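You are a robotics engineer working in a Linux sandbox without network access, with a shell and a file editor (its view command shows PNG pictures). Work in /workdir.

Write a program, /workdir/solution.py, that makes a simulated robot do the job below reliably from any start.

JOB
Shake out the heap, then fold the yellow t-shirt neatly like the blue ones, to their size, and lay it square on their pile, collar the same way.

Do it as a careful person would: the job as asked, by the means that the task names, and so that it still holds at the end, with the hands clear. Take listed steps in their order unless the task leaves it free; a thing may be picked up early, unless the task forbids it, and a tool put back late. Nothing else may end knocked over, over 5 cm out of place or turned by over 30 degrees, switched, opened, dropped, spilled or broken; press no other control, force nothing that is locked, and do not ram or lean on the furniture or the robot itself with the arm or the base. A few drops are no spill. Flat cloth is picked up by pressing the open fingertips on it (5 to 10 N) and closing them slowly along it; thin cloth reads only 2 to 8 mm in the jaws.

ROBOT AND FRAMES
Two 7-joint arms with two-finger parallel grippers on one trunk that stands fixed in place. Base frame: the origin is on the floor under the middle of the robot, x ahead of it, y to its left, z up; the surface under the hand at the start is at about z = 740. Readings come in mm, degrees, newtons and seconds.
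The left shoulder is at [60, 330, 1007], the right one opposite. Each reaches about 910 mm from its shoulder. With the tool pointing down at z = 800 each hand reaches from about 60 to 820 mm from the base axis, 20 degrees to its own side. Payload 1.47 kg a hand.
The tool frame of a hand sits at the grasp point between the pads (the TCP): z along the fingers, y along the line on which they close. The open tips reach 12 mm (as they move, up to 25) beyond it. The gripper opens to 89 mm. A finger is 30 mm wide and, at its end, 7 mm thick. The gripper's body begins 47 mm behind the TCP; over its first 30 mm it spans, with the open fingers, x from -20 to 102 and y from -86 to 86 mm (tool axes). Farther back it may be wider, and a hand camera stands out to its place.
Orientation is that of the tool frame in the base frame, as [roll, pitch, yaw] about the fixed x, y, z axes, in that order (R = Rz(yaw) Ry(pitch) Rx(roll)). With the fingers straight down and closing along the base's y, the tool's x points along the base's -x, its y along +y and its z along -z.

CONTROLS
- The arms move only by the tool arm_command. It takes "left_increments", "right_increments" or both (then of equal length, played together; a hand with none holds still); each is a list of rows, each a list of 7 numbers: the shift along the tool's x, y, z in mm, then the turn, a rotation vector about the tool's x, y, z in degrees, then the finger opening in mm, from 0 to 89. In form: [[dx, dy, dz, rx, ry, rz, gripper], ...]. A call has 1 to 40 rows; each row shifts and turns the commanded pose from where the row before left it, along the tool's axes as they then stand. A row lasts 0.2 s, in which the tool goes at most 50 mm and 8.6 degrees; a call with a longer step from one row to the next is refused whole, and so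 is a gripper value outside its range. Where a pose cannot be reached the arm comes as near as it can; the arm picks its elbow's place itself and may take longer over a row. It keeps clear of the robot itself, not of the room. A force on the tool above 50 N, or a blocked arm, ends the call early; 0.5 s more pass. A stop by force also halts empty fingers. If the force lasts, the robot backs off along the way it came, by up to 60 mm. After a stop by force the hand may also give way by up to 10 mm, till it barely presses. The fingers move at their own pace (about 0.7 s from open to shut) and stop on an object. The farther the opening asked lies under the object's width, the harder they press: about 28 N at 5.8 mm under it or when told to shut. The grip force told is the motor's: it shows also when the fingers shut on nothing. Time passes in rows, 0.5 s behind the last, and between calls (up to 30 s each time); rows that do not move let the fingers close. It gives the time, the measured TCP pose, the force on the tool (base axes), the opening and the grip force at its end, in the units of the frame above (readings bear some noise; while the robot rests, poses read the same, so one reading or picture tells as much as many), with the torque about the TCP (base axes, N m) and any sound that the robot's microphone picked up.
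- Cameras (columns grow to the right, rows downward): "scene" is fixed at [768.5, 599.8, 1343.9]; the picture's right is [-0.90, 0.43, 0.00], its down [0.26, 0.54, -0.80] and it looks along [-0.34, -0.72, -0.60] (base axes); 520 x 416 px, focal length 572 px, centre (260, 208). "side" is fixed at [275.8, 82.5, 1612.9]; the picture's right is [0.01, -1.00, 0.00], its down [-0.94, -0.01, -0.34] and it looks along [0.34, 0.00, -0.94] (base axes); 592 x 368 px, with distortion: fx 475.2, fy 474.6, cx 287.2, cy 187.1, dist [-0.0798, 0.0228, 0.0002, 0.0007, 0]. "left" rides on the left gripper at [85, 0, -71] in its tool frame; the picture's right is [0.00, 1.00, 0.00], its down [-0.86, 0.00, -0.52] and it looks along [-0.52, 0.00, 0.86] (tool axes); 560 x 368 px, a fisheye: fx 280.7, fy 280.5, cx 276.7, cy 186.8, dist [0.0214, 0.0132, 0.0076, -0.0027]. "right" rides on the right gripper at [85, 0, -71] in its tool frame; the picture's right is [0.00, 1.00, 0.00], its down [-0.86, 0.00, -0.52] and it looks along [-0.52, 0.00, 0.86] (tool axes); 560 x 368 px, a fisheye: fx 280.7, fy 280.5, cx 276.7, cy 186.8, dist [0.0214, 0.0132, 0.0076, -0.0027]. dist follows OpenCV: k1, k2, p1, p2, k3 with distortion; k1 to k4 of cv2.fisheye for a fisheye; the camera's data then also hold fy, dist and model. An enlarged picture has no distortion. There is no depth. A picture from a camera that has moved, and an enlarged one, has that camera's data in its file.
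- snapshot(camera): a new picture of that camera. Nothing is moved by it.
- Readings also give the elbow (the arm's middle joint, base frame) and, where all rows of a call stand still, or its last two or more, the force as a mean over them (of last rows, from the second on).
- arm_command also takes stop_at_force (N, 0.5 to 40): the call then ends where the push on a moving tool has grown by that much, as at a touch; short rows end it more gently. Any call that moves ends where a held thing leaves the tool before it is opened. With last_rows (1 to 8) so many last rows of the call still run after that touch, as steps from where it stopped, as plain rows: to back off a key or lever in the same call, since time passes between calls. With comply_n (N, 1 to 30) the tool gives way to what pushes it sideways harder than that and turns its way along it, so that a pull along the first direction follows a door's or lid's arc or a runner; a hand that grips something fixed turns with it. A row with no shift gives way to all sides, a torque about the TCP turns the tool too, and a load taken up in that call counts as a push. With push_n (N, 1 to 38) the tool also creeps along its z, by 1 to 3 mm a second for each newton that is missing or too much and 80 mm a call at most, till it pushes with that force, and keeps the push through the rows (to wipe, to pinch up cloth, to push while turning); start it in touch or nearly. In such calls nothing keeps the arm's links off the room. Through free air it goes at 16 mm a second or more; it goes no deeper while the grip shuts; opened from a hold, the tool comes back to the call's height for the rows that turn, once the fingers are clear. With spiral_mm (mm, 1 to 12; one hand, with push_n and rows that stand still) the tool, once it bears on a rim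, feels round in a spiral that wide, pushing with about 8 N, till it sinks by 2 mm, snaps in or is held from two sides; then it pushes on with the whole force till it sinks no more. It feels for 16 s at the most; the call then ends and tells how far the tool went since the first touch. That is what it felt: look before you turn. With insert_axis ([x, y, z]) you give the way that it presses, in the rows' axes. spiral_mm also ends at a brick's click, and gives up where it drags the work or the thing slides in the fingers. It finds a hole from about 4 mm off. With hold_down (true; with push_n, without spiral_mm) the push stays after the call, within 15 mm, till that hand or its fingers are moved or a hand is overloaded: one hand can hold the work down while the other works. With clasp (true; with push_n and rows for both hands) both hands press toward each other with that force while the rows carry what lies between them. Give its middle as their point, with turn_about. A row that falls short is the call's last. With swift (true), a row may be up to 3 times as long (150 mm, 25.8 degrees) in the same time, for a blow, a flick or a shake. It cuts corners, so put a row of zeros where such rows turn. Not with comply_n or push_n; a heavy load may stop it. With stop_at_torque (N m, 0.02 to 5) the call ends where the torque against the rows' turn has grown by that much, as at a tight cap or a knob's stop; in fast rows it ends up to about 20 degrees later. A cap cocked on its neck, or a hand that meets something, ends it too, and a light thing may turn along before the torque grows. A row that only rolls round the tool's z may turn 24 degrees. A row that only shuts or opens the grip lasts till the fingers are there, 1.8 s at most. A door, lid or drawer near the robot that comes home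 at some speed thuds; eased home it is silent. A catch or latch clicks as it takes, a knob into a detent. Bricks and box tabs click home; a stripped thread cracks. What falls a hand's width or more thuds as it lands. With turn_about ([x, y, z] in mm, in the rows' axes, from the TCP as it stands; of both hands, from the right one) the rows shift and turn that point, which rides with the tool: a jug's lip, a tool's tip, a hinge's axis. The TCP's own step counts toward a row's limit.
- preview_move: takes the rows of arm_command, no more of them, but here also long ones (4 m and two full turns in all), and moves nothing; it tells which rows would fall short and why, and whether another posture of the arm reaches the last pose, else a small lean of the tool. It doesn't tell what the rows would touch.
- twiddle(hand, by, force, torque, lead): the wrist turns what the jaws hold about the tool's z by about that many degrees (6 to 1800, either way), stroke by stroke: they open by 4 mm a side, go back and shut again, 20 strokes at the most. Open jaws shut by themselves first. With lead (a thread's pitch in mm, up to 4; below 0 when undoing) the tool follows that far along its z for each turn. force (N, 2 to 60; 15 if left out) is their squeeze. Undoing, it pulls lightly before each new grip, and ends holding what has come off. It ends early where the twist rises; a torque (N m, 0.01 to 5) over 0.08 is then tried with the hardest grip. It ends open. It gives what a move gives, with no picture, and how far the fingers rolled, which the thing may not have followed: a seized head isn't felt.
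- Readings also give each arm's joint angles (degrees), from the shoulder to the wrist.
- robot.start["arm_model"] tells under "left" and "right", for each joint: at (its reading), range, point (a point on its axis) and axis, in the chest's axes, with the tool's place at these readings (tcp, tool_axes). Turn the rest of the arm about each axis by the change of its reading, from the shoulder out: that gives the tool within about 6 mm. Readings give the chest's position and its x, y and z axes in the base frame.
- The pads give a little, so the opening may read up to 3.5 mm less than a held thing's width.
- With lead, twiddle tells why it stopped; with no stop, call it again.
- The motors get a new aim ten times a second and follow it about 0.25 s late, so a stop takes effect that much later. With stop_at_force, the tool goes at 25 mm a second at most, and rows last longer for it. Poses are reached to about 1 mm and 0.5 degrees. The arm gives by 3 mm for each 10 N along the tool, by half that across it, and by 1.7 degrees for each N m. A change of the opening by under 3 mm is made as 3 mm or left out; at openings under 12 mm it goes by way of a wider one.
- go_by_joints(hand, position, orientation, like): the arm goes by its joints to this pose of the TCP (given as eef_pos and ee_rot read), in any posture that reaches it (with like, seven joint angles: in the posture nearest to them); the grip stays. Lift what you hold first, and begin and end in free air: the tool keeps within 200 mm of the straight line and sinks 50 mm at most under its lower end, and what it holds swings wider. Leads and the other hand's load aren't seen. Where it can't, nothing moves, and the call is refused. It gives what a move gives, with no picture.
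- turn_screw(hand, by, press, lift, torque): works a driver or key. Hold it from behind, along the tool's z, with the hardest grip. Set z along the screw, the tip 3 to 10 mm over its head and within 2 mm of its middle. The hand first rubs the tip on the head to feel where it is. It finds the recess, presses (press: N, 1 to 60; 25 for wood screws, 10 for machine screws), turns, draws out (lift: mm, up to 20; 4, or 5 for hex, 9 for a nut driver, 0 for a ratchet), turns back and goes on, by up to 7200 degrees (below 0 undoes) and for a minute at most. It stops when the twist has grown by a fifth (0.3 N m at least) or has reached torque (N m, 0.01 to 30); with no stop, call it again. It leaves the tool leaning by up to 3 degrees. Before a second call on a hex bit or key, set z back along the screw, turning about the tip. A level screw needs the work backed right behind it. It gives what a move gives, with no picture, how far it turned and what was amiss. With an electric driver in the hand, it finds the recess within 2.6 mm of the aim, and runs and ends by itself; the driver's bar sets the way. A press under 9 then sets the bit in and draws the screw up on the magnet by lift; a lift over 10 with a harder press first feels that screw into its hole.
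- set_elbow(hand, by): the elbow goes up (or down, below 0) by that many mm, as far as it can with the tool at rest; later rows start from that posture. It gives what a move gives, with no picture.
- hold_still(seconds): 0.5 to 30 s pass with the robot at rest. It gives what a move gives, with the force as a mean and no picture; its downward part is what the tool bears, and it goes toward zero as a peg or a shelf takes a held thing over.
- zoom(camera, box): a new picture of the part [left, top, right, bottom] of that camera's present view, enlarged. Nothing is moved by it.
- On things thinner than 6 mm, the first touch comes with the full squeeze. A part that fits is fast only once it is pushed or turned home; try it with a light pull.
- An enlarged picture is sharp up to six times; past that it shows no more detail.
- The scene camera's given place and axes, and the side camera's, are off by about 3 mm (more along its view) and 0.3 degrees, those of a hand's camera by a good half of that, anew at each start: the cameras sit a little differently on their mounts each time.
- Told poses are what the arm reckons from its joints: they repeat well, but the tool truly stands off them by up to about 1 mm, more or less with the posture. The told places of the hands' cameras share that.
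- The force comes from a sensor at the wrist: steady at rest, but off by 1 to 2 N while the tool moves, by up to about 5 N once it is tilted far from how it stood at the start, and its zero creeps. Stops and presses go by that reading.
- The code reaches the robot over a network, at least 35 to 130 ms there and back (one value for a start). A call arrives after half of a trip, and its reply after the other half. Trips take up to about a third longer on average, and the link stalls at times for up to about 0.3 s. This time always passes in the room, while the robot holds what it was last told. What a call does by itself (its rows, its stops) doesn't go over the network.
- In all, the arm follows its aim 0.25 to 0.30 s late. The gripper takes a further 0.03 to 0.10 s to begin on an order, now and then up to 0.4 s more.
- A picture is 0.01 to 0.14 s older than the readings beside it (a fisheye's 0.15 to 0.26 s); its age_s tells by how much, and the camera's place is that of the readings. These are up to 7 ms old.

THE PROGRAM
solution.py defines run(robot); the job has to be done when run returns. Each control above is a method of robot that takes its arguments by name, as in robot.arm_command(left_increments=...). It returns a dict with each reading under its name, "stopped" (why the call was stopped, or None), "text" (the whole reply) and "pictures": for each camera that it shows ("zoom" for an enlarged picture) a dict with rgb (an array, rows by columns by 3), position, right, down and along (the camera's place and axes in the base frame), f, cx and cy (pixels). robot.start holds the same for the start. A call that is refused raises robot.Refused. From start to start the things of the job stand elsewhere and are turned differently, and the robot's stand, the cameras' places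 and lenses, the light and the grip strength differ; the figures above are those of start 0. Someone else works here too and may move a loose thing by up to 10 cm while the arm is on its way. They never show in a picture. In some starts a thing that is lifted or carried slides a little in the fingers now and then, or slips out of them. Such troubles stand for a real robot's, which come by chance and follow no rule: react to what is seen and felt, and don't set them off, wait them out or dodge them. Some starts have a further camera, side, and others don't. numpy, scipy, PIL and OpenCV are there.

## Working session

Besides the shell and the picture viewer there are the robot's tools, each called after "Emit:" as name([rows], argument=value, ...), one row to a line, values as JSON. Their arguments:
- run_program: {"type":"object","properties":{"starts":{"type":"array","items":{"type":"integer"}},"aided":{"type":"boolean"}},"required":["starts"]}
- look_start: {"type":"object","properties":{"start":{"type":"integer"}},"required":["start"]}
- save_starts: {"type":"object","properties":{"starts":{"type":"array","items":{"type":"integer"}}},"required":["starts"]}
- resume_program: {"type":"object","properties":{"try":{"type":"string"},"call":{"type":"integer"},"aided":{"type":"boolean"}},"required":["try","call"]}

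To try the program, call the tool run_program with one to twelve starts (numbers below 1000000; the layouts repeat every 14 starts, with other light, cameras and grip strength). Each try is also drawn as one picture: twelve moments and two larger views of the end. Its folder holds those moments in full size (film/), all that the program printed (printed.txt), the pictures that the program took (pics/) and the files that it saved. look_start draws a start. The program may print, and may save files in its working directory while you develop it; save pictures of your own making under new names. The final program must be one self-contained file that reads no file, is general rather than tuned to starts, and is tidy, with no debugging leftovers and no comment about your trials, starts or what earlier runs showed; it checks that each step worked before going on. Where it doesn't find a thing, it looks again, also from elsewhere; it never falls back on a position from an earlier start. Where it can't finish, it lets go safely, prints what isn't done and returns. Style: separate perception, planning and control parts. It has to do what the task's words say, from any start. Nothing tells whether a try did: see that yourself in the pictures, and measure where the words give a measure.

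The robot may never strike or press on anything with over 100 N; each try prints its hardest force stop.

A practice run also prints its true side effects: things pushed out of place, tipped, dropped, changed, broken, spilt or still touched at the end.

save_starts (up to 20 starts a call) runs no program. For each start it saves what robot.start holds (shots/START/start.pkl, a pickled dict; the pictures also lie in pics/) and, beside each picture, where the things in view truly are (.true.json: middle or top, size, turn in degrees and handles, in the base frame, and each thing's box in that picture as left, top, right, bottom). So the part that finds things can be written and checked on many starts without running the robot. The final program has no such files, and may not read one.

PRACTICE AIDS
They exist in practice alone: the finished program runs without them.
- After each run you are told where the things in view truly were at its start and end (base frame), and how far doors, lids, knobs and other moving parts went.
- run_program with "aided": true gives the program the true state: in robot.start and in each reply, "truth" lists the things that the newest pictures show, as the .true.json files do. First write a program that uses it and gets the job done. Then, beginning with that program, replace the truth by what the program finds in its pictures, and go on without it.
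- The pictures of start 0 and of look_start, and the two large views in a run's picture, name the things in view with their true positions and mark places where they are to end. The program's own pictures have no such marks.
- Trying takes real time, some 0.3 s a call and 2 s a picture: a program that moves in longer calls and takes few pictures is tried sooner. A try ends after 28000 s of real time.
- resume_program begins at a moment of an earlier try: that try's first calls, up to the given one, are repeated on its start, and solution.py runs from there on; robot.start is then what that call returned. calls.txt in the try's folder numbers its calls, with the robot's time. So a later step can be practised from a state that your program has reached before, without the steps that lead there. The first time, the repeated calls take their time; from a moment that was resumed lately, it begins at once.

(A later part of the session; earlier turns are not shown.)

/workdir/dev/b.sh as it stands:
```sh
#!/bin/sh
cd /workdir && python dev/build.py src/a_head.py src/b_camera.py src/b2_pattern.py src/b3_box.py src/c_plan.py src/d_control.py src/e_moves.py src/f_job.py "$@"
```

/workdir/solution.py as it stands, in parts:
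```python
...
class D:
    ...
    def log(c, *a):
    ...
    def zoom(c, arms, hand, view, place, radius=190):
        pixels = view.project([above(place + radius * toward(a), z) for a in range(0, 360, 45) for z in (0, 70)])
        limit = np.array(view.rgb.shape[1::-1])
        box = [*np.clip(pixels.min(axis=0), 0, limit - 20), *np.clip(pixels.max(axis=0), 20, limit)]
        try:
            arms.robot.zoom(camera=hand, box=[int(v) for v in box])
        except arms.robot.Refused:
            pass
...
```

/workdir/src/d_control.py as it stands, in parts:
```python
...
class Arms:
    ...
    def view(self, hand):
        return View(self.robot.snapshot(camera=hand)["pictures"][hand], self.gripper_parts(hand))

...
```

```bash
cd /workdir; cat src/d_control.py src/e_moves.py
```

```text
# ---------------------------------------------------------------------------------------------
# Control
# ---------------------------------------------------------------------------------------------

class Arms:
    """Moves of both hands, given as poses in the base frame."""

    def __init__(self, robot):
        self.robot = robot
        self.reading = robot.start
        robot.start.update(D.model(robot.start))  # dbg
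        self.chains = {hand: Chain(robot.start, hand) for hand in HANDS}
        self.grip = {hand: OPEN for hand in HANDS}
        self.aim = {}  # the poses last asked for, which the readings lag behind
        self.grip = {h: 0.0 if robot.start[h + "_finger_gap"] < 15 else min(OPEN, robot.start[h + "_finger_gap"]) for h in HANDS}  # dbg

    def axes(self, hand):
        return Rotation.from_euler("xyz", self.reading[hand + "_ee_rot"], degrees=True).as_matrix()

    def position(self, hand):
        return np.array(self.reading[hand + "_eef_pos"], float)

    def tip(self, hand):
        return self.position(hand) + TIP * self.axes(hand)[:, 2]

    def force(self, hand):
        return np.array(self.reading[hand + "_wrist_force"], float)

    def gap(self, hand):
        return self.reading[hand + "_finger_gap"]

    def pose(self, hand):
        if hand in self.aim:
            return self.aim[hand]
        axes, position = self.axes(hand), self.position(hand)
        lean = unit(axes[:2, 2]) * np.degrees(np.arccos(np.clip(-axes[2, 2], -1, 1)))
        yaw = heading((orientation(0, lean) * [1, -1, -1]).T @ axes[:, 0])
        by_wrist = bearing(hand, position) + SIDE[hand] * self.reading[hand + "_joint angles"][6]
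        return Pose(position, by_wrist + wrap(yaw - by_wrist), lean, self.grip[hand])

    def foresee(self, hand, goals):
        return self.chains[hand].foresee(np.array(self.reading[hand + "_joint angles"], float), self.pose(hand), goals)

    def path(self, legs, step=48.0, turn=8.3):
        """Both hands' poses, row by row, through the legs; a leg reads {hand: pose}, and may give its "rows"."""
        rows = {hand: [self.pose(hand)] for hand in HANDS}
        for leg in legs:
            ends = {hand: (rows[hand][-1], leg.get(hand, rows[hand][-1])) for hand in HANDS}
            count = max(leg.get("rows") or 1, *(between(*end, step, turn) for end in ends.values()))
            for hand, end in ends.items():
                rows[hand] += steps(*end, count)
        return rows

    def move(self, legs, step=48.0, turn=8.3, **options):
        """Goes through the legs; raises Setback if the hands would meet, or if one is stopped or falls short."""
        rows = self.path(legs, step, turn)
        left, right = (np.array([hand_balls(pose) for pose in rows[hand]]) for hand in HANDS)
        if clearance(left, right) < min(-7, clearance(left[:1], right[:1]) - 2):
            raise Setback("the hands would meet")
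        rows = {hand: poses for hand, poses in rows.items() if any(hand in leg for leg in legs)}
        increments = {}
        for hand, poses in rows.items():
            axes = [orientation(pose.yaw, pose.lean) for pose in poses]
            increments[hand] = [[*map(float, axes[i].T @ (poses[i + 1].position - poses[i].position)),
                                 *map(float, Rotation.from_matrix(axes[i].T @ axes[i + 1]).as_rotvec(degrees=True)),
                                 float(poses[i + 1].grip)] for i in range(len(poses) - 1)]
        for first in range(0, len(next(iter(increments.values()))), 40):
            part = {hand: increments[hand][first:first + 40] for hand in increments}
            try:
                self.reading = self.robot.arm_command(**{hand + "_increments": part[hand] for hand in part}, **options)
            except self.robot.Refused as refusal:
                self.aim = {}
                raise Setback(f"a move was refused: {refusal}") from refusal
            self.grip.update({hand: part[hand][-1][6] for hand in part})
            if self.reading["stopped"]:
                break
        self.aim = {}
        D.moved(self, rows, options)  # dbg
        miss = max(np.linalg.norm(poses[-1].position - self.position(hand)) for hand, poses in rows.items())
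        if self.reading["stopped"] or miss > 22:
            raise Setback(self.reading["stopped"] or "a hand fell short")
        if "push_n" not in options and "out of reach" not in self.reading["text"]:
            self.aim = {hand: poses[-1] for hand, poses in rows.items()}

    def follow(self, routes, rows=(), **options):
        """Moves along {hand: poses}, the hands in step; `rows` gives the least number of rows to each pose."""
        legs = [dict(zip(routes, poses)) for poses in zip(*routes.values())]
        for leg, count in zip(legs, rows):
            leg["rows"] = count
        self.move(legs, **options)

    def travel(self, goals, settle=False):
        """A quick move through free air: both hands at once, or in turn where they would meet."""
        ways = [[goals]]
        for hand in goals:
            rest = {other: pose for other, pose in goals.items() if other != hand}
            ways += [[{hand: goals[hand]}, rest], [{hand: parked(hand)}, rest, {hand: goals[hand]}]]

        def rank(legs):
            rows = self.path(legs, 110.0, 20.0)
            gap = clearance(*(np.array([balls(hand, pose) for pose in rows[hand][1:]]) for hand in HANDS))
            return len(rows["left"]) + max(0, 25 - gap)
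        self.move([leg for leg in min(ways, key=rank) if leg] + [{}] * settle, 110.0, 20.0, swift=True)

    def withdraw(self, goals):
        """Takes empty hands up to these poses, and brings the arms back to an easy posture."""
        waiting = sorted(goals, key=lambda hand: -self.position(hand)[0])
        for hand in waiting * 2:
            goal = goals[hand]
            if hand in waiting:
                turn = Rotation.from_matrix(orientation(goal.yaw, goal.lean)).as_euler("xyz", degrees=True)
                try:
                    self.reading = self.robot.go_by_joints(hand=hand, position=goal.position.tolist(),
                                                           orientation=turn.tolist(), like=easy_posture(hand, goal))
                    self.aim = {}
                    D.moved(self, {hand: [goal]}, {"joints": 1})  # dbg
                    waiting.remove(hand)
                except self.robot.Refused as why:
                    D.log("REFUSED", hand, str(why)[:300])  # dbg
                    continue
        self.travel(goals, settle=True)

    def feel(self, hand, goal):
        """Goes slowly toward a pose; tells whether the hand touched something on its way."""
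        try:
            self.move([{hand: goal}], stop_at_force=5)
        except Setback:
            if not self.reading["stopped"]:
                raise
        return bool(self.reading["stopped"])

    def descend(self, plans):
        """From the plans' hovering poses to their touching poses, the last part slowly."""
        self.follow({hand: [plan.touch._replace(position=plan.touch.position + rise * unit(plan.hover.position - plan.touch.position))
                            for rise in (22, 8, 0)] for hand, plan in plans.items()})

    def pinch(self, plans):
        """Presses the open fingertips on the cloth and closes them along it."""
        self.travel({hand: plan.hover for hand, plan in plans.items()})
        self.descend(plans)
        D.plans(plans)  # dbg
        self.close({hand: plan.grasp for hand, plan in plans.items()})

    def close(self, grasps):
        routes = {}
        for hand, grasp in grasps.items():
            pose = self.pose(hand)
            routes[hand] = [pose._replace(position=pose.position + share * closing_shift(grasp), grip=(1 - share) * grasp.opening)
                            for share in np.linspace(0, 1, 8)]
        self.follow(routes, push_n=7)
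        self.check_hold(grasps)

    def check_hold(self, hands):
        for hand in hands:
            if self.gap(hand) < EMPTY:
                raise Setback(f"the {hand} hand holds no cloth")

    def gripper_parts(self, hand):
        """Corner points of boxes round the fingers and the palm, which hide part of the hand's picture."""
        half = self.gap(hand) / 2
        boxes = [((-18, 18), (s * (half - 3), s * (half + 16)), (-40, 27 - half / 3.6)) for s in (1, -1)]
        boxes += [((-20, 20), (s * (half - 12), s * 95), (-70, -22)) for s in (1, -1)]
        boxes += [((-25, 25), (-70, 70), (-75, -48))]
        return [self.position(hand) + np.array(np.meshgrid(*box)).reshape(3, -1).T @ self.axes(hand).T for box in boxes]

    def view(self, hand):
        return View(self.robot.snapshot(camera=hand)["pictures"][hand], self.gripper_parts(hand))

    def survey(self, y):
        """A chart of the table from both hands' cameras, held to either side of y."""
        self.withdraw({hand: looking(hand, above((565, y + 133 * SIDE[hand]), 550), -70.0 * SIDE[hand]) for hand in HANDS})
        return Chart([self.view(hand) for hand in HANDS])

    def look_down(self, hand, place, height=430.0):
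        yaw = bearing(hand, place)
        self.withdraw({hand: looking(hand, above(place + 20 * toward(yaw), height), yaw)})
        view = self.view(hand)
        D.zoom(self, hand, view, place)  # dbg
        return view


# ---------------------------------------------------------------------------------------------
# Control: the handling of cloth
# ---------------------------------------------------------------------------------------------

def pinch_tip(arms, hand, chart, mask, away_from, sharpness):
    """Pinches a sharp corner of the cloth that lies far from a place; returns the hand, which is chosen if None."""
    found = tips(chart, mask) if mask is not None else []
    if not found:
        raise Setback("no corner of the shirt shows")
    tip = max(found, key=lambda tip: np.linalg.norm(tip.point - away_from) - sharpness * tip.bluntness)
    D.chart(chart, "tip", [t.point for t in found], [[tip.point, tip.point + 40 * tip.inward]], mask)  # dbg
    if hand is None:
        hand = "left" if tip.point[1] > away_from[1] else "right"
        arms.travel({OTHER[hand]: parked(OTHER[hand])})
    plan = one_handed(hand, tip_grasps(tip), lift_routes, arms.foresee)[hand]
    arms.pinch({hand: plan._replace(hover=raised(plan.hover, 50))})
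    return hand


def hand_over(arms, hand, lane):
    """Lets the cloth hang from this hand, trails it over the lane, and pinches its tail with the other."""
    side, tip, yaw = SIDE[hand], arms.tip(hand), arms.pose(hand).yaw
    top = above(lane.world([-side * 260, 115]), 485)
    arms.follow({hand: [reaching(hand, tip + [0, 0, 150], yaw),
                        reaching(hand, above((tip + top)[:2] / 2, 455), -70.0 * side),
                        reaching(hand, top, -70.0 * side),
                        reaching(hand, above(lane.world([side * 270, 120]), 85), -70.0 * side)]})
    arms.check_hold([hand])
    other = OTHER[hand]
    arms.withdraw({other: looking(other, above(lane.world([-side * 130, 125]), 490), 80.0 * side)})
    chart = Chart([arms.view(other)])
    return pinch_tip(arms, other, chart, chart.shirt(), arms.position(hand)[:2], 150)


def stretch(arms, lane, yaws, station, span, step, most, force):
    """Draws the hands apart till the cloth between them is just taut; returns their span."""
    def tension(span):
        arms.move([{hand: holding(hand, lane, yaws[hand], span, *station[:3]) for hand in HANDS}])
        arms.check_hold(HANDS)
        return (arms.force("right") - arms.force("left"))[:2] @ across(lane.up) / 2
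    slack, gain = tension(span), 0.0
    while span < most and gain < force:
        span += step if gain < force / 3 else step / 2
        gain = tension(span) - slack
    D.log("stretched", span, gain, slack)  # dbg
    return span - min(30, 9 * max(0, gain - force))


def shake(arms, lane):
    swings = [{hand: arms.pose(hand)._replace(position=arms.pose(hand).position + np.append(along * lane.up, rise)) for hand in HANDS}
              for along, rise in ((22, -10), (-55, 25), (60, -25), (-55, 25), (22, -10), (0, 0))]
    arms.move(swings + [{"rows": 2}], 148.0, 25.0, swift=True)
    arms.check_hold(HANDS)


def lay(arms, routes, stations):
    """From the first station on: swings the cloth down onto the table and lets it go."""
    rows = [station[3] for station in stations[1:]]
    arms.follow({hand: routes[hand][1:-3] for hand in HANDS}, rows, step=148.0, turn=25.0, swift=True)
    arms.check_hold(HANDS)
    arms.follow({hand: routes[hand][-3:] for hand in HANDS})


def shake_out(arms, lane, chart, mask, thrown):
    """Works along the cloth to two of its far corners, shakes it by them and throws it out on the lane.

    Of cloth that was just thrown, the tip that flew farthest is such a corner already.
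    """
    first = pinch_tip(arms, None, chart, mask, lane.world([0, -1000]) if thrown else chart.xy[mask].mean(axis=0), 250)
    second = hand_over(arms, first, lane)
    if not thrown:
        arms.move([{first: arms.pose(first)._replace(grip=OPEN)}])
        arms.travel({first: parked(first)})
        hand_over(arms, second, lane)
    line = arms.tip("left") - arms.tip("right")
    yaws = {hand: arms.pose(hand).yaw + wrap(heading(across(lane.up)) - heading(line)) for hand in HANDS}
    stations = fling(325, 70)
    arms.move([{hand: reaching(hand, arms.tip(hand) + [0, 0, 140], arms.pose(hand).yaw) for hand in HANDS}])
    span = stretch(arms, lane, yaws, stations[0], np.linalg.norm(line) - 30, 50, 640, 1.5)
    routes = {hand: laying(hand, lane, yaws[hand], span, stations) for hand in HANDS}
    arms.follow({hand: routes[hand][:1] for hand in HANDS})
    shake(arms, lane)
    lay(arms, routes, stations)


def spread(arms, lane, plans, stations, force):
    """Lifts the shirt by one of its ends, draws that end taut and lays the shirt down flat."""
    arms.pinch(plans)
    arms.follow({hand: plans[hand].route[:3] for hand in HANDS})
    yaws = {hand: plans[hand].route[2].yaw for hand in HANDS}
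    span = np.linalg.norm(plans["left"].grasp.point - plans["right"].grasp.point)
    wider = stretch(arms, lane, yaws, stations[0], span - 5, 22, span + 45, force) - span
    routes = {hand: [pose._replace(position=pose.position + np.append(SIDE[hand] * wider / 2 * across(lane.up), 0))
                     for pose in plans[hand].route[2:]] for hand in HANDS}
    arms.follow({hand: routes[hand][:1] for hand in HANDS})
    lay(arms, routes, stations)


def tuck(arms, plans):
    arms.pinch(plans)
    for part in (slice(0, 2), slice(2, -3), slice(-3, None)):
        arms.check_hold(plans)
        arms.follow({hand: plans[hand].route[part] for hand in HANDS}, step=30.0)


def feel_height(arms, hand, place):
    """How high above the table the shut fingers touch something at this place."""
    pose = standing(hand, place, 0.0, bearing(hand, place), 0.0)
    arms.travel({hand: raised(pose, 110)}, settle=True)
    arms.feel(hand, pose)
    height = arms.position(hand)[2] - pose.position[2]
    arms.move([{hand: raised(pose, height + 80)}])
    return height


def slide(arms, hand, poses):
    """Presses the open fingers on what lies under the first pose, and takes it along through the others."""
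    arms.travel({hand: raised(poses[0], 70)})
    arms.follow({hand: [raised(poses[0], rise) for rise in (24, 9, 1)]})
    arms.move([{hand: arms.pose(hand), "rows": 4}], push_n=6)
    sunk = arms.position(hand)[2] - poses[0].position[2]
    arms.follow({hand: [raised(pose, sunk) for pose in poses[1:]]}, step=25.0, turn=6.0, push_n=6)
    opened = arms.pose(hand)._replace(grip=OPEN)
    arms.follow({hand: [raised(opened, 6), raised(opened, 80)]})


def pat(arms, hand, poses):
    """Presses the fingertips down into each of these poses in turn."""
    arms.travel({hand: raised(poses[0], 90)})
    arms.follow({hand: [raised(pose, rise) for pose in poses for rise in (48, 0, 0, 48)]}, rows=[2, 2, 1, 2] * len(poses))
    arms.move([{hand: raised(poses[-1], 110)}])


def shove(arms, hand, hover, down, pushed, clear):
    """Sets the fingers down beside a board and pushes it; gives up if they come down on something."""
    arms.travel({hand: hover}, settle=True)
    touched = arms.feel(hand, down)
    rise = arms.position(hand)[2] - down.position[2] + 1.5 if touched else 0.0
    if rise > 4.5:
        arms.move([{hand: hover}])
        return
    contact = down._replace(position=down.position + 24 * unit(pushed.position - down.position))
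    arms.follow({hand: [raised(contact, rise), raised(pushed, rise)]}, rows=[3], step=14.0)
    arms.follow({hand: [clear, raised(clear, 110)]})


def fetch(arms, hand, place, lane):
    """Picks the shirt up by its middle, at whatever height it lies, and heaps it on the lane."""
    yaw, opening = bearing(hand, place), 70.0
    down = standing(hand, place, 0.0, yaw, opening)
    arms.travel({hand: raised(down, 150)}, settle=True)
    arms.feel(hand, down)
    arms.close({hand: Grasp(place, across(toward(yaw)), opening, 0.0, 0.0, 0.0)})
    goal = lane.world([0, 200])
    arms.follow({hand: [reaching(hand, above(point, height), yaw) for point, height in ((place, 430), (goal, 430), (goal, 90))]})
    arms.check_hold([hand])
    arms.move([{hand: arms.pose(hand)._replace(grip=OPEN), "rows": 3}, {hand: raised(arms.pose(hand), 150)._replace(grip=OPEN)}])


def open_and_lift(arms, hands):
    opened = {hand: arms.pose(hand)._replace(grip=max(40.0, arms.grip[hand])) for hand in hands}
    arms.move([{**opened, "rows": 3},
               {hand: raised(pose, max(0, TABLE_Z + 180 - pose.position[2])) for hand, pose in opened.items()}])


def lower_onto_lane(arms, lane):
    """Carries cloth that hangs in the hands to the middle of the lane, and lowers it there."""
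    tips = {hand: arms.tip(hand) for hand in HANDS if arms.grip[hand] == 0 and arms.tip(hand)[2] > TABLE_Z + 60}
    if all(arms.gap(hand) < EMPTY for hand in tips):
        return
    for hand in set(HANDS) - set(tips):
        open_and_lift(arms, [hand])
        arms.travel({hand: parked(hand)})
    shift = lane.world([0, 220]) - np.mean(list(tips.values()), axis=0)[:2]
    top = max(400, *(tip[2] - TABLE_Z for tip in tips.values()))
    arms.follow({hand: [reaching(hand, above(tip[:2] + share * shift, height), arms.pose(hand).yaw)
                        for share, height in ((0, top), (1, top), (1, 110))] for hand, tip in tips.items()})


def let_go(arms, lane):
    """Sets down whatever the hands hold, opens them and lifts them clear."""
    for step, argument in ((lower_onto_lane, lane), (open_and_lift, HANDS)):
        for _ in range(2):
            try:
                step(arms, argument)
                break
            except Setback as trouble:
                print(f"setback while letting go: {trouble}")
```

```bash
cd /workdir; cat src/f_job.py src/z_debug.py dev/build.py
```

```text
# ---------------------------------------------------------------------------------------------
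# The job
# ---------------------------------------------------------------------------------------------

LAST_RESTART = 1150.0  # seconds after which a fold is no longer undone for a better one
TIME_LIMIT = 1600.0


class Job:
    """The steps in their order; each looks first, and checks what came of it."""

    def __init__(self, arms):
        self.arms = arms
        self.slack = 0.0  # by so many mm the checks relax as folds fail
        self.holds = []  # how the shirt has been held so far
        self.home = None  # where the board belongs, while it is away
        self.pile, self.height = None, 50.0  # the pile's height is a guess till it is felt
        chart, blue = self.search(Chart.blue, 100.0, "the pile")
        place = chart.xy[blue].mean(axis=0)
        self.hand = "left" if place[1] > 0 else "right"  # the hand on the pile's side
        self.near_edge, right_edge = chart.table_corner()
        self.measure_pile(place)
        self.lane = choose_lane(self.near_edge, right_edge, self.pile.board)
        D.log("SITE", self.near_edge, right_edge, self.lane.origin, "height", self.height)  # dbg

    def may_restart(self):
        return self.arms.reading["t"] < LAST_RESTART

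    def attempt(self, action, *arguments):
        """Does a move; if that fails, the hands let go, and the next look tells how things stand."""
        try:
            action(self.arms, *arguments)
            return True
        except Setback as trouble:
            print(f"setback: {trouble}")
            D.log("SETBACK", trouble)  # dbg
            let_go(self.arms, self.lane)
            return False

    # Looking

    def search(self, find, y, name):
        """(chart, mask) of a thing, which is looked for from several places."""
        for offset in (0, 220, -150):
            chart = self.arms.survey(y + offset)
            mask = find(chart)
            if mask is not None:
                return chart, mask
        raise Setback(f"{name} is nowhere to be seen")

    def find_shirt(self):
        return self.search(Chart.shirt, self.lane.origin[1], "the yellow shirt")

    def look_at_pile(self, place):
        """Finds the pile and its board, from straight above them."""
        for _ in range(4):
            view = self.arms.look_down(self.hand, place)
            pile = pile_in(view, self.height, self.near_edge)
            if pile is None:
                chart, blue = self.search(Chart.blue, place[1] / 2, "the pile")
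                place = chart.xy[blue].mean(axis=0)
            elif np.linalg.norm(pile.top.frame.origin - place) > 45:
                place = pile.top.frame.origin
            else:
                self.pile = pile
                return
        raise Setback("the pile does not show clearly")

    def measure_pile(self, place):
        """Feels how high the pile is, so that its picture can be read to scale."""
        self.look_at_pile(place)
        for _ in range(3):
            place = self.pile.top.frame.origin
            self.height = feel_height(self.arms, self.hand, place)
            self.look_at_pile(place)
            if self.height > BOARD_HEIGHT + 10 and np.linalg.norm(self.pile.top.frame.origin - place) < 45:
                return
        raise Setback("the pile is not to be felt")

    def look_at_packet(self, frame, slack, height=0.0):
        """(box, flaws, view) of the folded shirt that lies near this frame, at this height."""
        view = self.arms.look_down(self.hand, frame.origin, 430.0 + height)
        chart = Chart([view], height + 14)
        mask = chart.shirt()
        if mask is None:
            raise Setback("the folded shirt is not where it should be")
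        packet = box_of(chart, mask, frame.up)
        D.boxes(chart, "packet", packet)  # dbg
        return packet, flaws(chart, mask, packet, self.pile.top, slack), view

    def neat_packet(self, frame, slack):
        packet, found, _ = self.look_at_packet(frame, slack)
        if found and self.may_restart():
            raise Setback("the shirt is not neat: " + ", ".join(found))
        return packet

    # Shaking out and folding

    def bring_to_lane(self, place):
        hand = "left" if place[1] > 0 else "right"
        self.arms.travel({OTHER[hand]: parked(OTHER[hand])})
        chart = Chart([self.arms.look_down(hand, place)], 30.0)
        mask = chart.shirt()
        self.attempt(fetch, hand, place if mask is None else chart.heart(mask), self.lane)
        self.holds.append("other")

    def lay_flat(self):
        """Shakes the shirt out and spreads it till it lies smooth, front up; returns its match."""
        collar = None
        while self.arms.reading["t"] < TIME_LIMIT:
            chart, mask = self.find_shirt()
            u, v = self.lane.local(chart.heart(mask))
            if abs(u) > 230 or v > 400:
                self.bring_to_lane(chart.heart(mask))
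                continue
            if self.home:
                self.put_board_back()
                continue
            match = Match(chart, mask, pattern_of(), about=collar)
            D.match(match, "laid")  # dbg
            hold = next_hold(match, self.holds, self.slack) if "shake" in self.holds else "shake"
            if hold is None:
                self.holds.append("other")
                return match
            if hold == "shake":
                thrown = self.holds.count("shake") % 2 == 1 and self.holds[-1] == "shake"  # the two ways take turns
                collar, done = None, self.attempt(shake_out, self.lane, chart, mask, thrown)
            else:
                plans, stations, collar = spread_plan(match, hold, self.lane, self.arms.foresee)
                done = self.attempt(spread, self.lane, plans, stations, 0.9 if hold == "hem" else 0.6)
            self.holds.append(hold if done else "other")
            collar = collar if done else None
        raise Setback("the shirt does not come to lie flat")

    def fold_sides(self, match):
        """Tucks both sides under; the first fold takes the shirt along so that the second is before the robot."""
        at, folded = self.pile.top.width / 2, []
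        offsets = {side: abs(match.frame.world((side * at, LENGTH / 2))[1]) for side in (1, -1)}
        first = min(offsets, key=offsets.get)
        for side, beyond in ((first, np.clip(offsets[-first] - 95, 32, 70)), (-first, 4.0)):
            folded.append(side)
            for _ in range(2):
                self.attempt(tuck, side_plan(match, side, at, beyond, self.arms.foresee))
                chart, mask = self.find_shirt()
                after = Match(chart, mask, pattern_of(folded, at), match.frame.shifted((side * beyond, 0)))
                D.match(after, "side")  # dbg
                D.log("SIDE", after.merit, [after.stray(s, at) for s in folded], "creased", after.creased())  # dbg
                if after.merit > 0.45 and max(after.stray(done, at) for done in folded) < 15 + self.slack:
                    break
                before, match = match, Match(chart, mask, match.pattern, match.frame)
                if match.merit < before.merit - 0.1:
                    raise Setback("a side's fold came out crooked")
            else:
                raise Setback("a side does not fold")
            match = after
        return match

    def fold_in_half(self, strip):
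        """Tucks the lower half under; returns the folded shirt's box."""
        for _ in range(2):
            frame = strip.centred()
            D.log("CENTRED", strip.frame.local(frame.origin), strip.frame.turn_to(frame))  # dbg
            self.attempt(tuck, half_plan(frame, self.pile.top, self.arms.foresee))
            chart, mask = self.find_shirt()
            packet = box_of(chart, mask, frame.up)
            if packet.length < 0.9 * LENGTH:
                return packet
            strip = Match(chart, mask, strip.pattern, strip.frame)
        raise Setback("the lower half does not fold")

    # Stacking

    def bring_to_stage(self, packet):
        """Slides the folded shirt behind the pile, which is pulled nearer if need be."""
        arms, hand, place = self.arms, self.hand, self.pile.top.frame.origin
        arms.travel({OTHER[hand]: parked(OTHER[hand])})
        packet = self.neat_packet(packet.frame, self.slack)
        for _ in range(9):
            self.look_at_pile(place)
            if staged(self.pile, packet):
                return packet
            way = way_to_stage(self.pile, packet)
            pull = pull_needed(hand, self.pile.board, way, self.near_edge) if len(way) > 1 else 0.0
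            D.log("WAY", [[*f.origin, heading(f.up)] for f in way], "pull", pull)  # dbg
            if pull > 15:
                self.home = self.home or self.pile.board
                self.attempt(shove, hand, *shove_poses(hand, self.pile.board, -pull))
                place = self.pile.top.frame.world((0, -pull))
            else:
                self.attempt(slide, hand, slide_poses(hand, packet.frame, way, 11.0, arms.foresee))
                packet, place = self.neat_packet(way[-1], self.slack + 4), self.pile.top.frame.origin
        raise Setback("the folded shirt does not come behind the pile")

    def pinch_fold(self, packet):
        """Takes hold of the folded shirt behind the pile; returns the route onto the pile."""
        for _ in range(3):
            packet = self.bring_to_stage(packet)
            routes = stack_routes(packet, self.pile.top, self.height)
            plans = one_handed(self.hand, fold_grasps(packet), routes, self.arms.foresee)
            if self.attempt(Arms.pinch, plans):
                return plans[self.hand].route
        raise Setback("the folded shirt cannot be pinched")

    def draw_onto_pile(self, route):
        """Draws the shirt onto the pile; returns how far the pile's top shirt came along, which the shirt follows."""
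        arms, hand, top = self.arms, self.hand, self.pile.top
        arms.follow({hand: route[:5]}, step=35.0)
        arms.move([{hand: route[4]}])
        arms.check_hold([hand])
        chart = Chart([arms.view(hand)], self.height - 8)
        end = near_end(chart, top)
        slid = 0.0 if end is None else float(np.clip(end + top.length / 2, -60, 15))
        D.boxes(chart, "onto", top)  # dbg
        D.log("SLID", end, slid)  # dbg
        route = [pose._replace(position=pose.position + np.append(slid * top.frame.up, 0)) for pose in route[5:]]
        arms.follow({hand: route[:-3]}, step=25.0)
        arms.follow({hand: route[-3:]}, step=30.0)
        self.pile = self.pile._replace(top=top._replace(frame=top.frame.shifted((0, slid))))
        return slid

    def put_board_back(self, beyond=0.0):
        """Pushes the board to its old place, or so much farther along its axis."""
        goal, board = self.home.frame.world((0, beyond)), self.pile.board
        for _ in range(4):
            chart = Chart([self.arms.look_down(self.hand, board.frame.origin)], BOARD_HEIGHT)
            mask = chart.board(board.frame.origin, self.near_edge)
            board = board if mask is None else box_of(chart, mask, board.frame.up)
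            D.boxes(chart, "board", board)  # dbg
            miss = board.frame.local(goal)[1]
            if abs(miss) < 14:
                self.home = None
                break
            self.attempt(shove, self.hand, *shove_poses(self.hand, board, miss))
            board = board._replace(frame=board.frame.shifted((0, miss)))
        top, turn = self.pile.top, self.pile.board.frame.turn_to(board.frame)
        place = board.frame.world(self.pile.board.frame.local(top.frame.origin))
        self.pile = Pile(top._replace(frame=Frame(place, toward(heading(top.frame.up) + turn))), board)
        if self.home:
            raise Setback("the board does not go back to its place")

    def check_stack(self):
        top = self.pile.top
        packet, found, view = self.look_at_packet(top.frame, 10.0, self.height)
        shows = uncovered(Chart([view], self.height - 10), packet)
        D.log("STACK", "uncovered", shows, "misfit", misfit(packet, top), "turn", packet.frame.turn_to(top.frame), "off", top.frame.local(packet.frame.origin), found)  # dbg
        D.peek(self.arms, packet.frame.origin)  # dbg
        if shows > 14 or misfit(packet, top) > 23 or abs(packet.frame.turn_to(top.frame)) > 9:
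            found.append("it does not lie square on the pile")
        if found:
            raise Setback("the shirt is not neat: " + ", ".join(found))

    # The whole

    def fold_and_stack(self):
        packet = self.fold_in_half(self.fold_sides(self.lay_flat()))
        slid = self.draw_onto_pile(self.pinch_fold(packet))
        self.attempt(pat, self.hand, pat_poses(self.hand, self.pile.top, self.height))
        self.home = self.home or self.pile.board
        self.put_board_back(-slid / 2)
        self.check_stack()

    def do(self):
        """Folds and stacks the shirt, beginning anew after a setback; raises the last one if time runs out."""
        while True:
            try:
                return self.fold_and_stack()
            except Setback as trouble:
                print(f"setback: {trouble}")
                D.log("SETBACK", trouble)  # dbg
                let_go(self.arms, self.lane)
                self.slack = min(self.slack + 1.5, 6.0)
                if not self.may_restart():
                    if self.home:
                        self.put_board_back()
                    raise


def run(robot):
    arms = Arms(robot)
    D.arms = arms  # dbg
    try:
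        Job(arms).do()
        print("The yellow t-shirt lies folded on the pile.")
    except (Setback, robot.Refused) as trouble:
        print(f"Not done: the yellow t-shirt does not lie neatly folded on the pile ({trouble}).")
    try:
        arms.travel({hand: parked(hand) for hand in HANDS})
    except Setback as trouble:
        print(f"the hands did not reach their rest: {trouble}")

import time, json, pickle
X = {}
class D:
    T0 = time.time(); n = 0; arms = None; calls = 0
    @classmethod
    def log(c, *a):
        t = c.arms.reading["t"] if c.arms else 0
        def f(x):
            if isinstance(x, (np.ndarray, list, tuple)):
                return "[" + ",".join(f(v) for v in x) + "]"
            if isinstance(x, dict):
                return "{" + " ".join(f"{k}:{f(v)}" for k, v in x.items()) + "}"
            if isinstance(x, (float, np.floating)):
                return f"{x:.0f}" if abs(x) >= 20 else f"{x:.2f}".rstrip("0").rstrip(".")
            return str(x)
        with open("log.txt", "a") as o:
            o.write(f"{t:6.1f} {time.time() - c.T0:5.0f}s " + " ".join(f(x) for x in a) + "\n")
    @classmethod
    def truth(c):
        th = c.arms.reading.get("truth") or []
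        th = th["things"] if isinstance(th, dict) else th
        for t in th:
            if "yellow" in t["name"]:
                return t
    seen_blue = None
    @classmethod
    def blues(c):
        th = c.arms.reading.get("truth") or []
        th = th["things"] if isinstance(th, dict) else th
        b = [[*t["centre"][:2], t["yaw"] + 90] for t in sorted(th, key=lambda t: -t["centre"][2]) if "blue" in t["name"] or "board" in t["name"]]
        if b and b != c.seen_blue:
            c.seen_blue = b
            return ["BLUE", b]
        return []
    @classmethod
    def moved(c, arms, rows, options):
        c.arms = arms
        out = []; bad = False
        for h in rows:
            p = arms.pose(h)
            err = np.linalg.norm(rows[h][-1].position - p.position)
            bad |= err > 12
            out += [h[0].upper(), p.position, "y", round(p.yaw), "l", np.round(p.lean).astype(int), "g", arms.gap(h), "F", arms.force(h)] + (["ERR", err] if err > 5 else [])
        t = c.truth()
        c.log("  mv", len(next(iter(rows.values()))) - 1, "".join(k[0] for k in options), *out, arms.reading["stopped"] or "", *(["|", t["own_corners"], t["neck"], t["lies_open"], t["top_z"], "M", t["centre"], "C", [p[:2] for p in t["corners"]]] if t else []), *c.blues())
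        with open("joints.txt", "a") as o:
            o.write(json.dumps([arms.reading["t"]] + [arms.reading[h + k] for h in HANDS for k in ("_eef_pos", "_ee_rot", "_elbow", "_joint angles")]) + "\n")
        std = ("left_", "right_", "chest", "t:", "left joints", "right joints", "truth", "stops so far")
        extra = [l for l in arms.reading.get("text", "").split("\n") if l.strip() and not l.startswith(std)]
        if extra or bad:
            c.log("  tx", " | ".join(extra)[:500], *([arms.reading[h + k] for h in HANDS for k in ("_joint angles", "_elbow")] if bad else []))
    @classmethod
    def chart(c, chart, name, marks=(), lines=(), mask=None):
        im = np.clip(chart.rgb, 0, 255).astype(np.uint8)[:, :, ::-1].copy()
        px = lambda p: tuple(int(round(v)) for v in ((np.asarray(p[:2]) - chart.corner) / chart.step)[::-1])
        if mask is not None:
            cv2.drawContours(im, cv2.findContours(mask.astype(np.uint8), cv2.RETR_EXTERNAL, cv2.CHAIN_APPROX_NONE)[0], -1, (255, 0, 255), 1)
        for l in lines:
            cv2.polylines(im, [np.array([px(p) for p in l])], False, (255, 255, 0), 1)
        for m in marks:
            cv2.circle(im, px(m), 4, (0, 0, 255), 1)
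        im = im[::-1, ::-1].copy()
        c.n += 1
        cv2.putText(im, f"{c.n} {name} t={c.arms.reading['t'] if c.arms else 0}", (5, 16), 0, 0.55, (255, 255, 255), 1)
        cv2.imwrite(f"d{c.n:02d}_{name}.jpg", im)

    @classmethod
    def zoom(c, arms, hand, view, place, radius=190):
        pixels = view.project([above(place + radius * toward(a), z) for a in range(0, 360, 45) for z in (0, 70)])
        limit = np.array(view.rgb.shape[1::-1])
        box = [*np.clip(pixels.min(axis=0), 0, limit - 20), *np.clip(pixels.max(axis=0), 20, limit)]
        try:
            arms.robot.zoom(camera=hand, box=[int(v) for v in box])
        except arms.robot.Refused:
            pass
    @classmethod
    def match(c, match, name):
        c.chart(match.chart, name, [], [match.frame.world(np.vstack([match.pattern, match.pattern[:1]]))], match.mask)
    @classmethod
    def boxes(c, chart, name, *boxes):
        c.chart(chart, name, [], [np.vstack([b.corners(), b.corners()[:1]]) for b in boxes])
        c.log("BOX", name, *[[*b.frame.origin, heading(b.frame.up), b.width, b.length] for b in boxes])
    @classmethod
    def peek(c, arms, place):
        spot = place + np.array([-130, -430])
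        way = heading(place - spot)
        try:
            arms.withdraw({"right": reaching("right", above(spot, 230), way - 90, 17 * toward(way - 90) + 38 * toward(way), OPEN)})
            c.zoom(arms, "right", arms.view("right"), place)
        except Setback as e:
            c.log("peek", e)
    @classmethod
    def plans(c, plans):
        for h, p in plans.items():
            c.log("PLAN", h, "at", p.grasp.point, "closing", round(heading(p.grasp.closing)), "slant", p.grasp.slant, "open", p.grasp.opening, "yaw", round(p.shut.yaw), "lean", np.round(p.shut.lean).astype(int), "cost", p.cost, "end lean", np.round(p.route[-3].lean).astype(int) if len(p.route) > 2 else "")
    PILES = [(651,537),(610,383),(522,595),(589,570),(562,430),(624,468),(550,471),(570,446),(548,568),(600,553),(649,329),(629,478),(581,487),(605,380)]
    YAWS = [20,15,9,12,-26,-22,17,16,-5,13,28,11,11,5]
    @classmethod
    def variant(c, job):
        f = job.pile.top.frame
        n = int(np.argmin(np.linalg.norm(np.array(c.PILES) - f.origin, axis=1) + 3 * abs(np.array(c.YAWS) - heading(f.up))))
        v = VARIANT(n)
        c.log("layout", n, v)
        return v
    MODEL = {"arm_model": {"left": {"at": [112.67, -52.47, -84.51, 100.71, -52.23, 87.76, -145.37], "range": [[-175.0, 175.0], [-116.0, 118.0], [-175.0, 175.0], [-3.0, 181.0], [-175.0, 175.0], [-95.0, 178.0], [-175.0, 175.0]], "point": [[60.0, 330.0, 0.0], [60.0, 330.0, 0.0], [149.6, 544.4, 178.5], [196.6, 521.4, 182.5], [514.9, 377.0, 216.7], [514.9, 377.0, 216.7], [577.6, 334.1, 119.8]], "axis": [[0.0, 0.0, -1.0], [0.9227, -0.3854, 0.0], [-0.3056, -0.7317, -0.6092], [0.3221, 0.5227, -0.7894], [-0.8236, 0.5659, 0.0386], [0.5663, 0.8242, 0.0009], [-0.0009, -0.0005, 1.0]], "slides": [False, False, False, False, False, False, False],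 "tcp": [577.7, 334.1, -30.0], "tool_axes": [[-1.0, -0.0024, -0.0009], [-0.0024, 1.0, 0.0005], [0.0009, 0.0005, -1.0]]}, "right": {"at": [18.54, -0.33, 5.09, 116.4, 0.01, 63.84, -156.4], "range": [[-175.0, 175.0], [-116.0, 118.0], [-175.0, 175.0], [-3.0, 181.0], [-175.0, 175.0], [-95.0, 178.0], [-175.0, 175.0]], "point": [[60.0, -330.0, 0.0], [60.0, -330.0, 0.0], [58.4, -330.5, 293.0], [106.5, -309.5, 293.3], [419.6, -172.6, 212.4], [419.6, -172.6, 212.4], [489.3, -142.1, 115.5]], "axis": [[0.0, 0.0, 1.0], [-0.3179, 0.9481, 0.0], [-0.0055, -0.0018, 1.0], [-0.4008, 0.9162, -0.0005], [0.823, 0.3598, -0.4396], [-0.4008, 0.9162, -0.0004], [0.0015, 0.0002, -1.0]], "slides": [False, False, False, False, False, False, False], "tcp": [489.6, -142.1, -34.3], "tool_axes": [[-1.0, -0.0005, -0.0015], [-0.0005, 1.0, 0.0002], [0.0015, 0.0002, -1.0]]}}, "chest position": [-0.0, 0.1, 1007.1], "chest axes": [[1.0, 0.0004, 0.0], [-0.0004, 1.0, 0.0], [0.0, 0.0, 1.0]]}
    @classmethod
    def model(c, start):
        return {} if "arm_model" in start else c.MODEL
import sys,re
parts=[p for p in sys.argv[1:] if not p.startswith('-')]
final='-final' in sys.argv
src=''.join(open(p).read() for p in parts)
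if final: src=''.join(l for l in src.splitlines(True) if '# dbg' not in l)
else: src+=open('/workdir/src/z_debug.py').read()
out=[a[3:] for a in sys.argv if a.startswith('-o=')]
compile(src,'solution.py','exec')
open(out[0] if out else '/workdir/solution.py','w').write(src)
```

```bash
cd /workdir; python - <<'E'
import re
p='src/d_control.py'; s=open(p).read()
s=s.replace('''                except self.robot.Refused as why:
                    D.log("REFUSED", hand, str(why)[:300])  # dbg
''','''                except self.robot.Refused:
                    D.log("REFUSED", hand)  # dbg
''')
s=s.replace('''        view = self.view(hand)
        D.zoom(self, hand, view, place)  # dbg
        return view
''','''        D.zoom(self, hand, self.view(hand), place)  # dbg
        return self.view(hand)
''')
open(p,'w').write(s)
E
sh dev/b.sh -final; grep -n "D\.\|dbg\|X\[" solution.py; wc solution.py; awk 'length>130' solution.py | wc -l; awk '{print length}' solution.py | sort -n | tail -5
python - <<'E'
import ast,re
src=open('/workdir/solution.py').read()
t=ast.parse(src)
names=set()
for n in ast.walk(t):
    if isinstance(n,(ast.FunctionDef,ast.ClassDef)): names.add(n.name)
for n in t.body:
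    if isinstance(n,ast.Assign):
        for x in ast.walk(n.targets[0]):
            if isinstance(x,ast.Name): names.add(x.id)
for n in sorted(names):
    if len(re.findall(r'\b'+n+r'\b',src))<2: print('unused',n)
for f in ast.walk(t):
    if isinstance(f,ast.FunctionDef):
        st={x.id for x in ast.walk(f) if isinstance(x,ast.Name) and isinstance(x.ctx,ast.Store)}|{a.arg for a in f.args.args}
        ld={x.id for x in ast.walk(f) if isinstance(x,ast.Name) and isinstance(x.ctx,ast.Load)}
        u=st-ld-{'_','self'}
        if u: print(f.name,u)
print([m.start() for m in re.finditer(r'\n\n\n\n',src)])
E
cat dev/mock.py | head -60
```

```text
 1592  9506 79718 solution.py
5
133
134
134
134
135
unused run
[2722]
"""Kinematic robot + a flat made-up world. usage: mock.py layouts [class]"""
import sys,os,shutil,time; sys.path.insert(0,'/workdir/dev'); sys.path.insert(0,'/workdir')
import numpy as np, cv2, fake, lib0, solution as S
from scipy.spatial.transform import Rotation as Rot
PILES=[(651,537,20),(610,383,15),(522,595,9),(589,570,12),(562,430,-26),(624,468,-22),(550,471,17),(570,446,16),(548,568,-5),(600,553,13),(649,329,28),(629,478,11),(581,487,11),(605,380,5)]
F=lambda x,y,a:S.Frame(np.array([x,y],float),S.toward(a))
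def folded(w,l): 
    h=np.array([(w/2,-l/2),(w/2,l/2-18),(50,l/2),(20,l/2-13)]); return np.vstack([h,h[::-1]*[-1,1]])
class World(fake.Fake):
    def __init__(s,n,cls):
        super().__init__(n); s.cls=cls; s.A=n in (0,2,3,8,9,11,12); s.blue=F(*PILES[n]); s.board=S.Frame(s.blue.origin+[6,4],s.blue.up)
        s.shirt=F(555,148 if s.A else 40,20); s.poly=np.array([(70,0),(30,30),(0,100),(-30,30),(-80,10),(-30,-30),(0,-110),(30,-30)],float); s.z=5; s.front=True; s.print=(0,0); s.folded=[]
    def render(s,pic,shape):
        pic['rgb']=np.zeros(shape+(3,),np.uint8); v=lib0.View(pic); im=np.zeros(shape+(3,),np.uint8); im[:]=(150,125,100)
        V=S.View(pic)
        def fill(xy,z,c):
            p,_=S.resample(np.array(xy,float),6.0); px=V.project(np.column_stack([p,np.full(len(p),740+z)])); cv2.fillPoly(im,[np.round(px*16).astype(np.int32)],c,cv2.LINE_AA,4)
        r=-172 if s.A else -272
        fill([(322,r),(1038,r),(1038,900),(322,900)],0,(95,115,85))
        fill(S.Box(s.board,240,280).corners(),8,(200,187,162)); fill(s.blue.world(folded(183,222)),36,(75,92,112))
        fill(s.shirt.world(s.poly),s.z,(205,160,45))
        if s.front: fill(s.shirt.world(np.array(s.print)+[36*S.toward(a) for a in range(0,360,30)]),s.z,(215,60,25))
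        pic['rgb']=im; return pic
    def arm_command(s,**k):
        if 'stop_at_force' in k:
            h='left' if 'left_increments' in k else 'right'; rows=k[h+'_increments']
            if np.abs(s.blue.local(s.p[h][:2])).max()<90:
                d=s.p[h][2]-815; n=int(np.ceil(d/40)); return dict(super().arm_command(**{h+'_increments':[[0,0,d/n,0,0,0,rows[-1][6]]]*n}),stopped='force')
        return dict(super().arm_command(**k),stopped=None)
def hook(name,effect):
    f=getattr(S,name)
    def g(*a,**k):
        r=f(*a,**k); effect(r,*a,**k); return r
    setattr(S,name,g)
W=None
def e_shake(r,arms,lane,*a): W.shirt=F(360,lane.origin[1],10); W.poly=S.pattern_of(); W.front=W.cls==1; W.print=(0,310)
def e_splan(r,match,hold,lane,foresee): W.next=(S.Frame(lane.world((0,10 if r[2][0]>0 else 425)),S.toward(S.heading(r[2])+2)),W.front if hold=='shoulders' and match.frame.up[0]>0 else True)
def e_spread(r,*a): W.shirt,W.front=W.next
def e_side(r,match,side,at,beyond,f): W.folded.append(side); W.next=(W.shirt.shifted((side*beyond,0)),S.pattern_of(W.folded,at),(0,310))
def e_half(r,strip,model,f): W.next=(W.shirt.shifted((0,205)),folded(188,230),(0,0))
def e_tuck(r,*a): W.shirt,W.poly,W.print=W.next; W.z=10
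def e_slidep(r,hand,start,frames,*a): W.next=S.Frame(frames[-1].origin+[3,-4],S.toward(S.heading(frames[-1].up)-3))
def e_slide(r,*a): W.shirt=W.next
def e_shovep(r,hand,board,d): W.d=d*board.frame.up
def e_shove(r,*a):
    W.blue=W.blue._replace(origin=W.blue.origin+W.d); W.board=W.board._replace(origin=W.board.origin+W.d)
    if W.z>40: W.shirt=W.shirt._replace(origin=W.shirt.origin+W.d)
for n,e in dict(shake_out=e_shake,spread_plan=e_splan,spread=e_spread,side_plan=e_side,half_plan=e_half,tuck=e_tuck,slide_poses=e_slidep,slide=e_slide,shove_poses=e_shovep,shove=e_shove).items(): hook(n,e)
_d=S.Job.draw_onto_pile
def draw(self,p):
    W.blue=W.blue.shifted((0,-25)); r=_d(self,p); W.shirt=W.blue.shifted((3,2)); W.z=62; return r
S.Job.draw_onto_pile=draw
_m=S.Arms.move
def move(self,legs,step=48.,turn=8.3,**o): o.pop('push_n',None); _m(self,legs,step,turn,**o)
S.Arms.move=move
for n in eval(sys.argv[1]):
    d=f'/workdir/tmp/mock{n}'; shutil.rmtree(d,ignore_errors=True); os.makedirs(d); os.chdir(d)
    W=World(n,int(sys.argv[2]) if len(sys.argv)>2 else 1+n%2); print('== layout',n,'class',W.cls); t=time.process_time(); S.run(W); print('t',W.r['t'],'cpu',round(time.process_time()-t))
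```

```bash
cd /workdir; python - <<'E'
p='src/a_head.py'; s=open(p).read(); open(p,'w').write(s.rstrip('\n')+'\n')
E
head -3 src/b_camera.py | cat -A | head -3; sh dev/b.sh -final; awk 'length>120{print FILENAME":"FNR": "length}' solution.py | wc -l; grep -n -B2 -A2 "^# Perception" solution.py; timeout 500 python dev/mock.py "[3,4,10]" 2>&1 | grep -v reach | tail -20
```

```text
$
# ---------------------------------------------------------------------------------------------$
# Perception$
21
88-
89-# ---------------------------------------------------------------------------------------------
90:# Perception
91-# ---------------------------------------------------------------------------------------------
92-
== layout 3 class 2
The yellow t-shirt lies folded on the pile.
t 246.6 cpu 17
== layout 4 class 1
The yellow t-shirt lies folded on the pile.
t 207.7 cpu 23
== layout 10 class 1
The yellow t-shirt lies folded on the pile.
t 239.8 cpu 23
```

```bash
cd /workdir; python - <<'E'
p='src/a_head.py'; s=open(p).read(); open(p,'w').write(s.rstrip('\n')+'\n\n')
E
sh dev/b.sh -final; awk 'length>120{print FNR": "$0}' solution.py
```

```text
217:     return [Tip(outline[i], way_in(chart, mask, outline[i], radius), blunt[i]) for i in np.flatnonzero(sharpest & in_view)]
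550:             error = np.r_[pose.position - tcp, 200 * cv2.Rodrigues(orientation(pose.yaw, pose.lean) @ tool.T)[0].ravel()]
661:                 cost = grasp.cost + 0.4 * abs(tilt) + 0.015 * tilt ** 2 + max(strain(hand, pose) for pose in (hover, touch, shut))
747:                 poses = [reaching(hand, above(plan.grasp.point + along * outward + (2 + tension * (1 - share)) * apart, rise),
761:     """(along, height, tilt, rows) of a swing that throws hanging cloth out, lands it at its farthest and trails it back."""
763:     return [(far - 275, hang + 60, 8, None), (far, hang + 70, 8, 4), (far - 5, hang + 70, 8, 1), (far - 45, hang - 90, 8, 2),
791:                     holding(hand, halfway, yaw - turn / 2, span, 0, height / 2 + 60), *laying(hand, lane, yaw, span, leaning)]
837:     """(plans, stations, the way that the collar will point) for spreading the shirt, held by its shoulders or its hem."""
854:     """Plans that tuck a side under. At the hem, the fold runs so far inward that the flap is wide enough to stay put."""
880:         fits = distances[-1] <= STAGE_REACH and distances.max() <= STAGE_REACH + 20 and (places + pull * way)[-1, 0] > near_edge + 120
917:     parts = [parts[0]] + [(a + share * (b - a), s + share * (t - s)) for (a, s), (b, t) in zip(parts, parts[1:]) for share in (0.5, 1)]
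922:     ways = sorted(([standing(hand, point, height, bearing(hand, start.origin) + twist + turn, 80.0) for point, turn in parts]
924:     return min(ways[:6], key=lambda poses: cost(poses) + 10 * max(0, 14 - foresee(hand, [raised(poses[0], 70), *poses])[0]))
943:             poses += [reaching(hand, above(frame.world((0, v)), height + rise), yaw + turn, tilt * frame.up) for v, rise in stations]
1085:         self.follow({hand: [plan.touch._replace(position=plan.touch.position + rise * unit(plan.hover.position - plan.touch.position))
1098:             routes[hand] = [pose._replace(position=pose.position + share * closing_shift(grasp), grip=(1 - share) * grasp.opening)
1121:         self.withdraw({hand: looking(hand, above((565, y + 133 * SIDE[hand]), 550), -70.0 * SIDE[hand]) for hand in HANDS})
1177:     swings = [{hand: arms.pose(hand)._replace(position=arms.pose(hand).position + np.append(along * lane.up, rise)) for hand in HANDS}
1257:     arms.follow({hand: [raised(pose, rise) for pose in poses for rise in (48, 0, 0, 48)]}, rows=[2, 2, 1, 2] * len(poses))
1282:     arms.follow({hand: [reaching(hand, above(point, height), yaw) for point, height in ((place, 430), (goal, 430), (goal, 90))]})
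1284:     arms.move([{hand: arms.pose(hand)._replace(grip=OPEN), "rows": 3}, {hand: raised(arms.pose(hand), 150)._replace(grip=OPEN)}])
```

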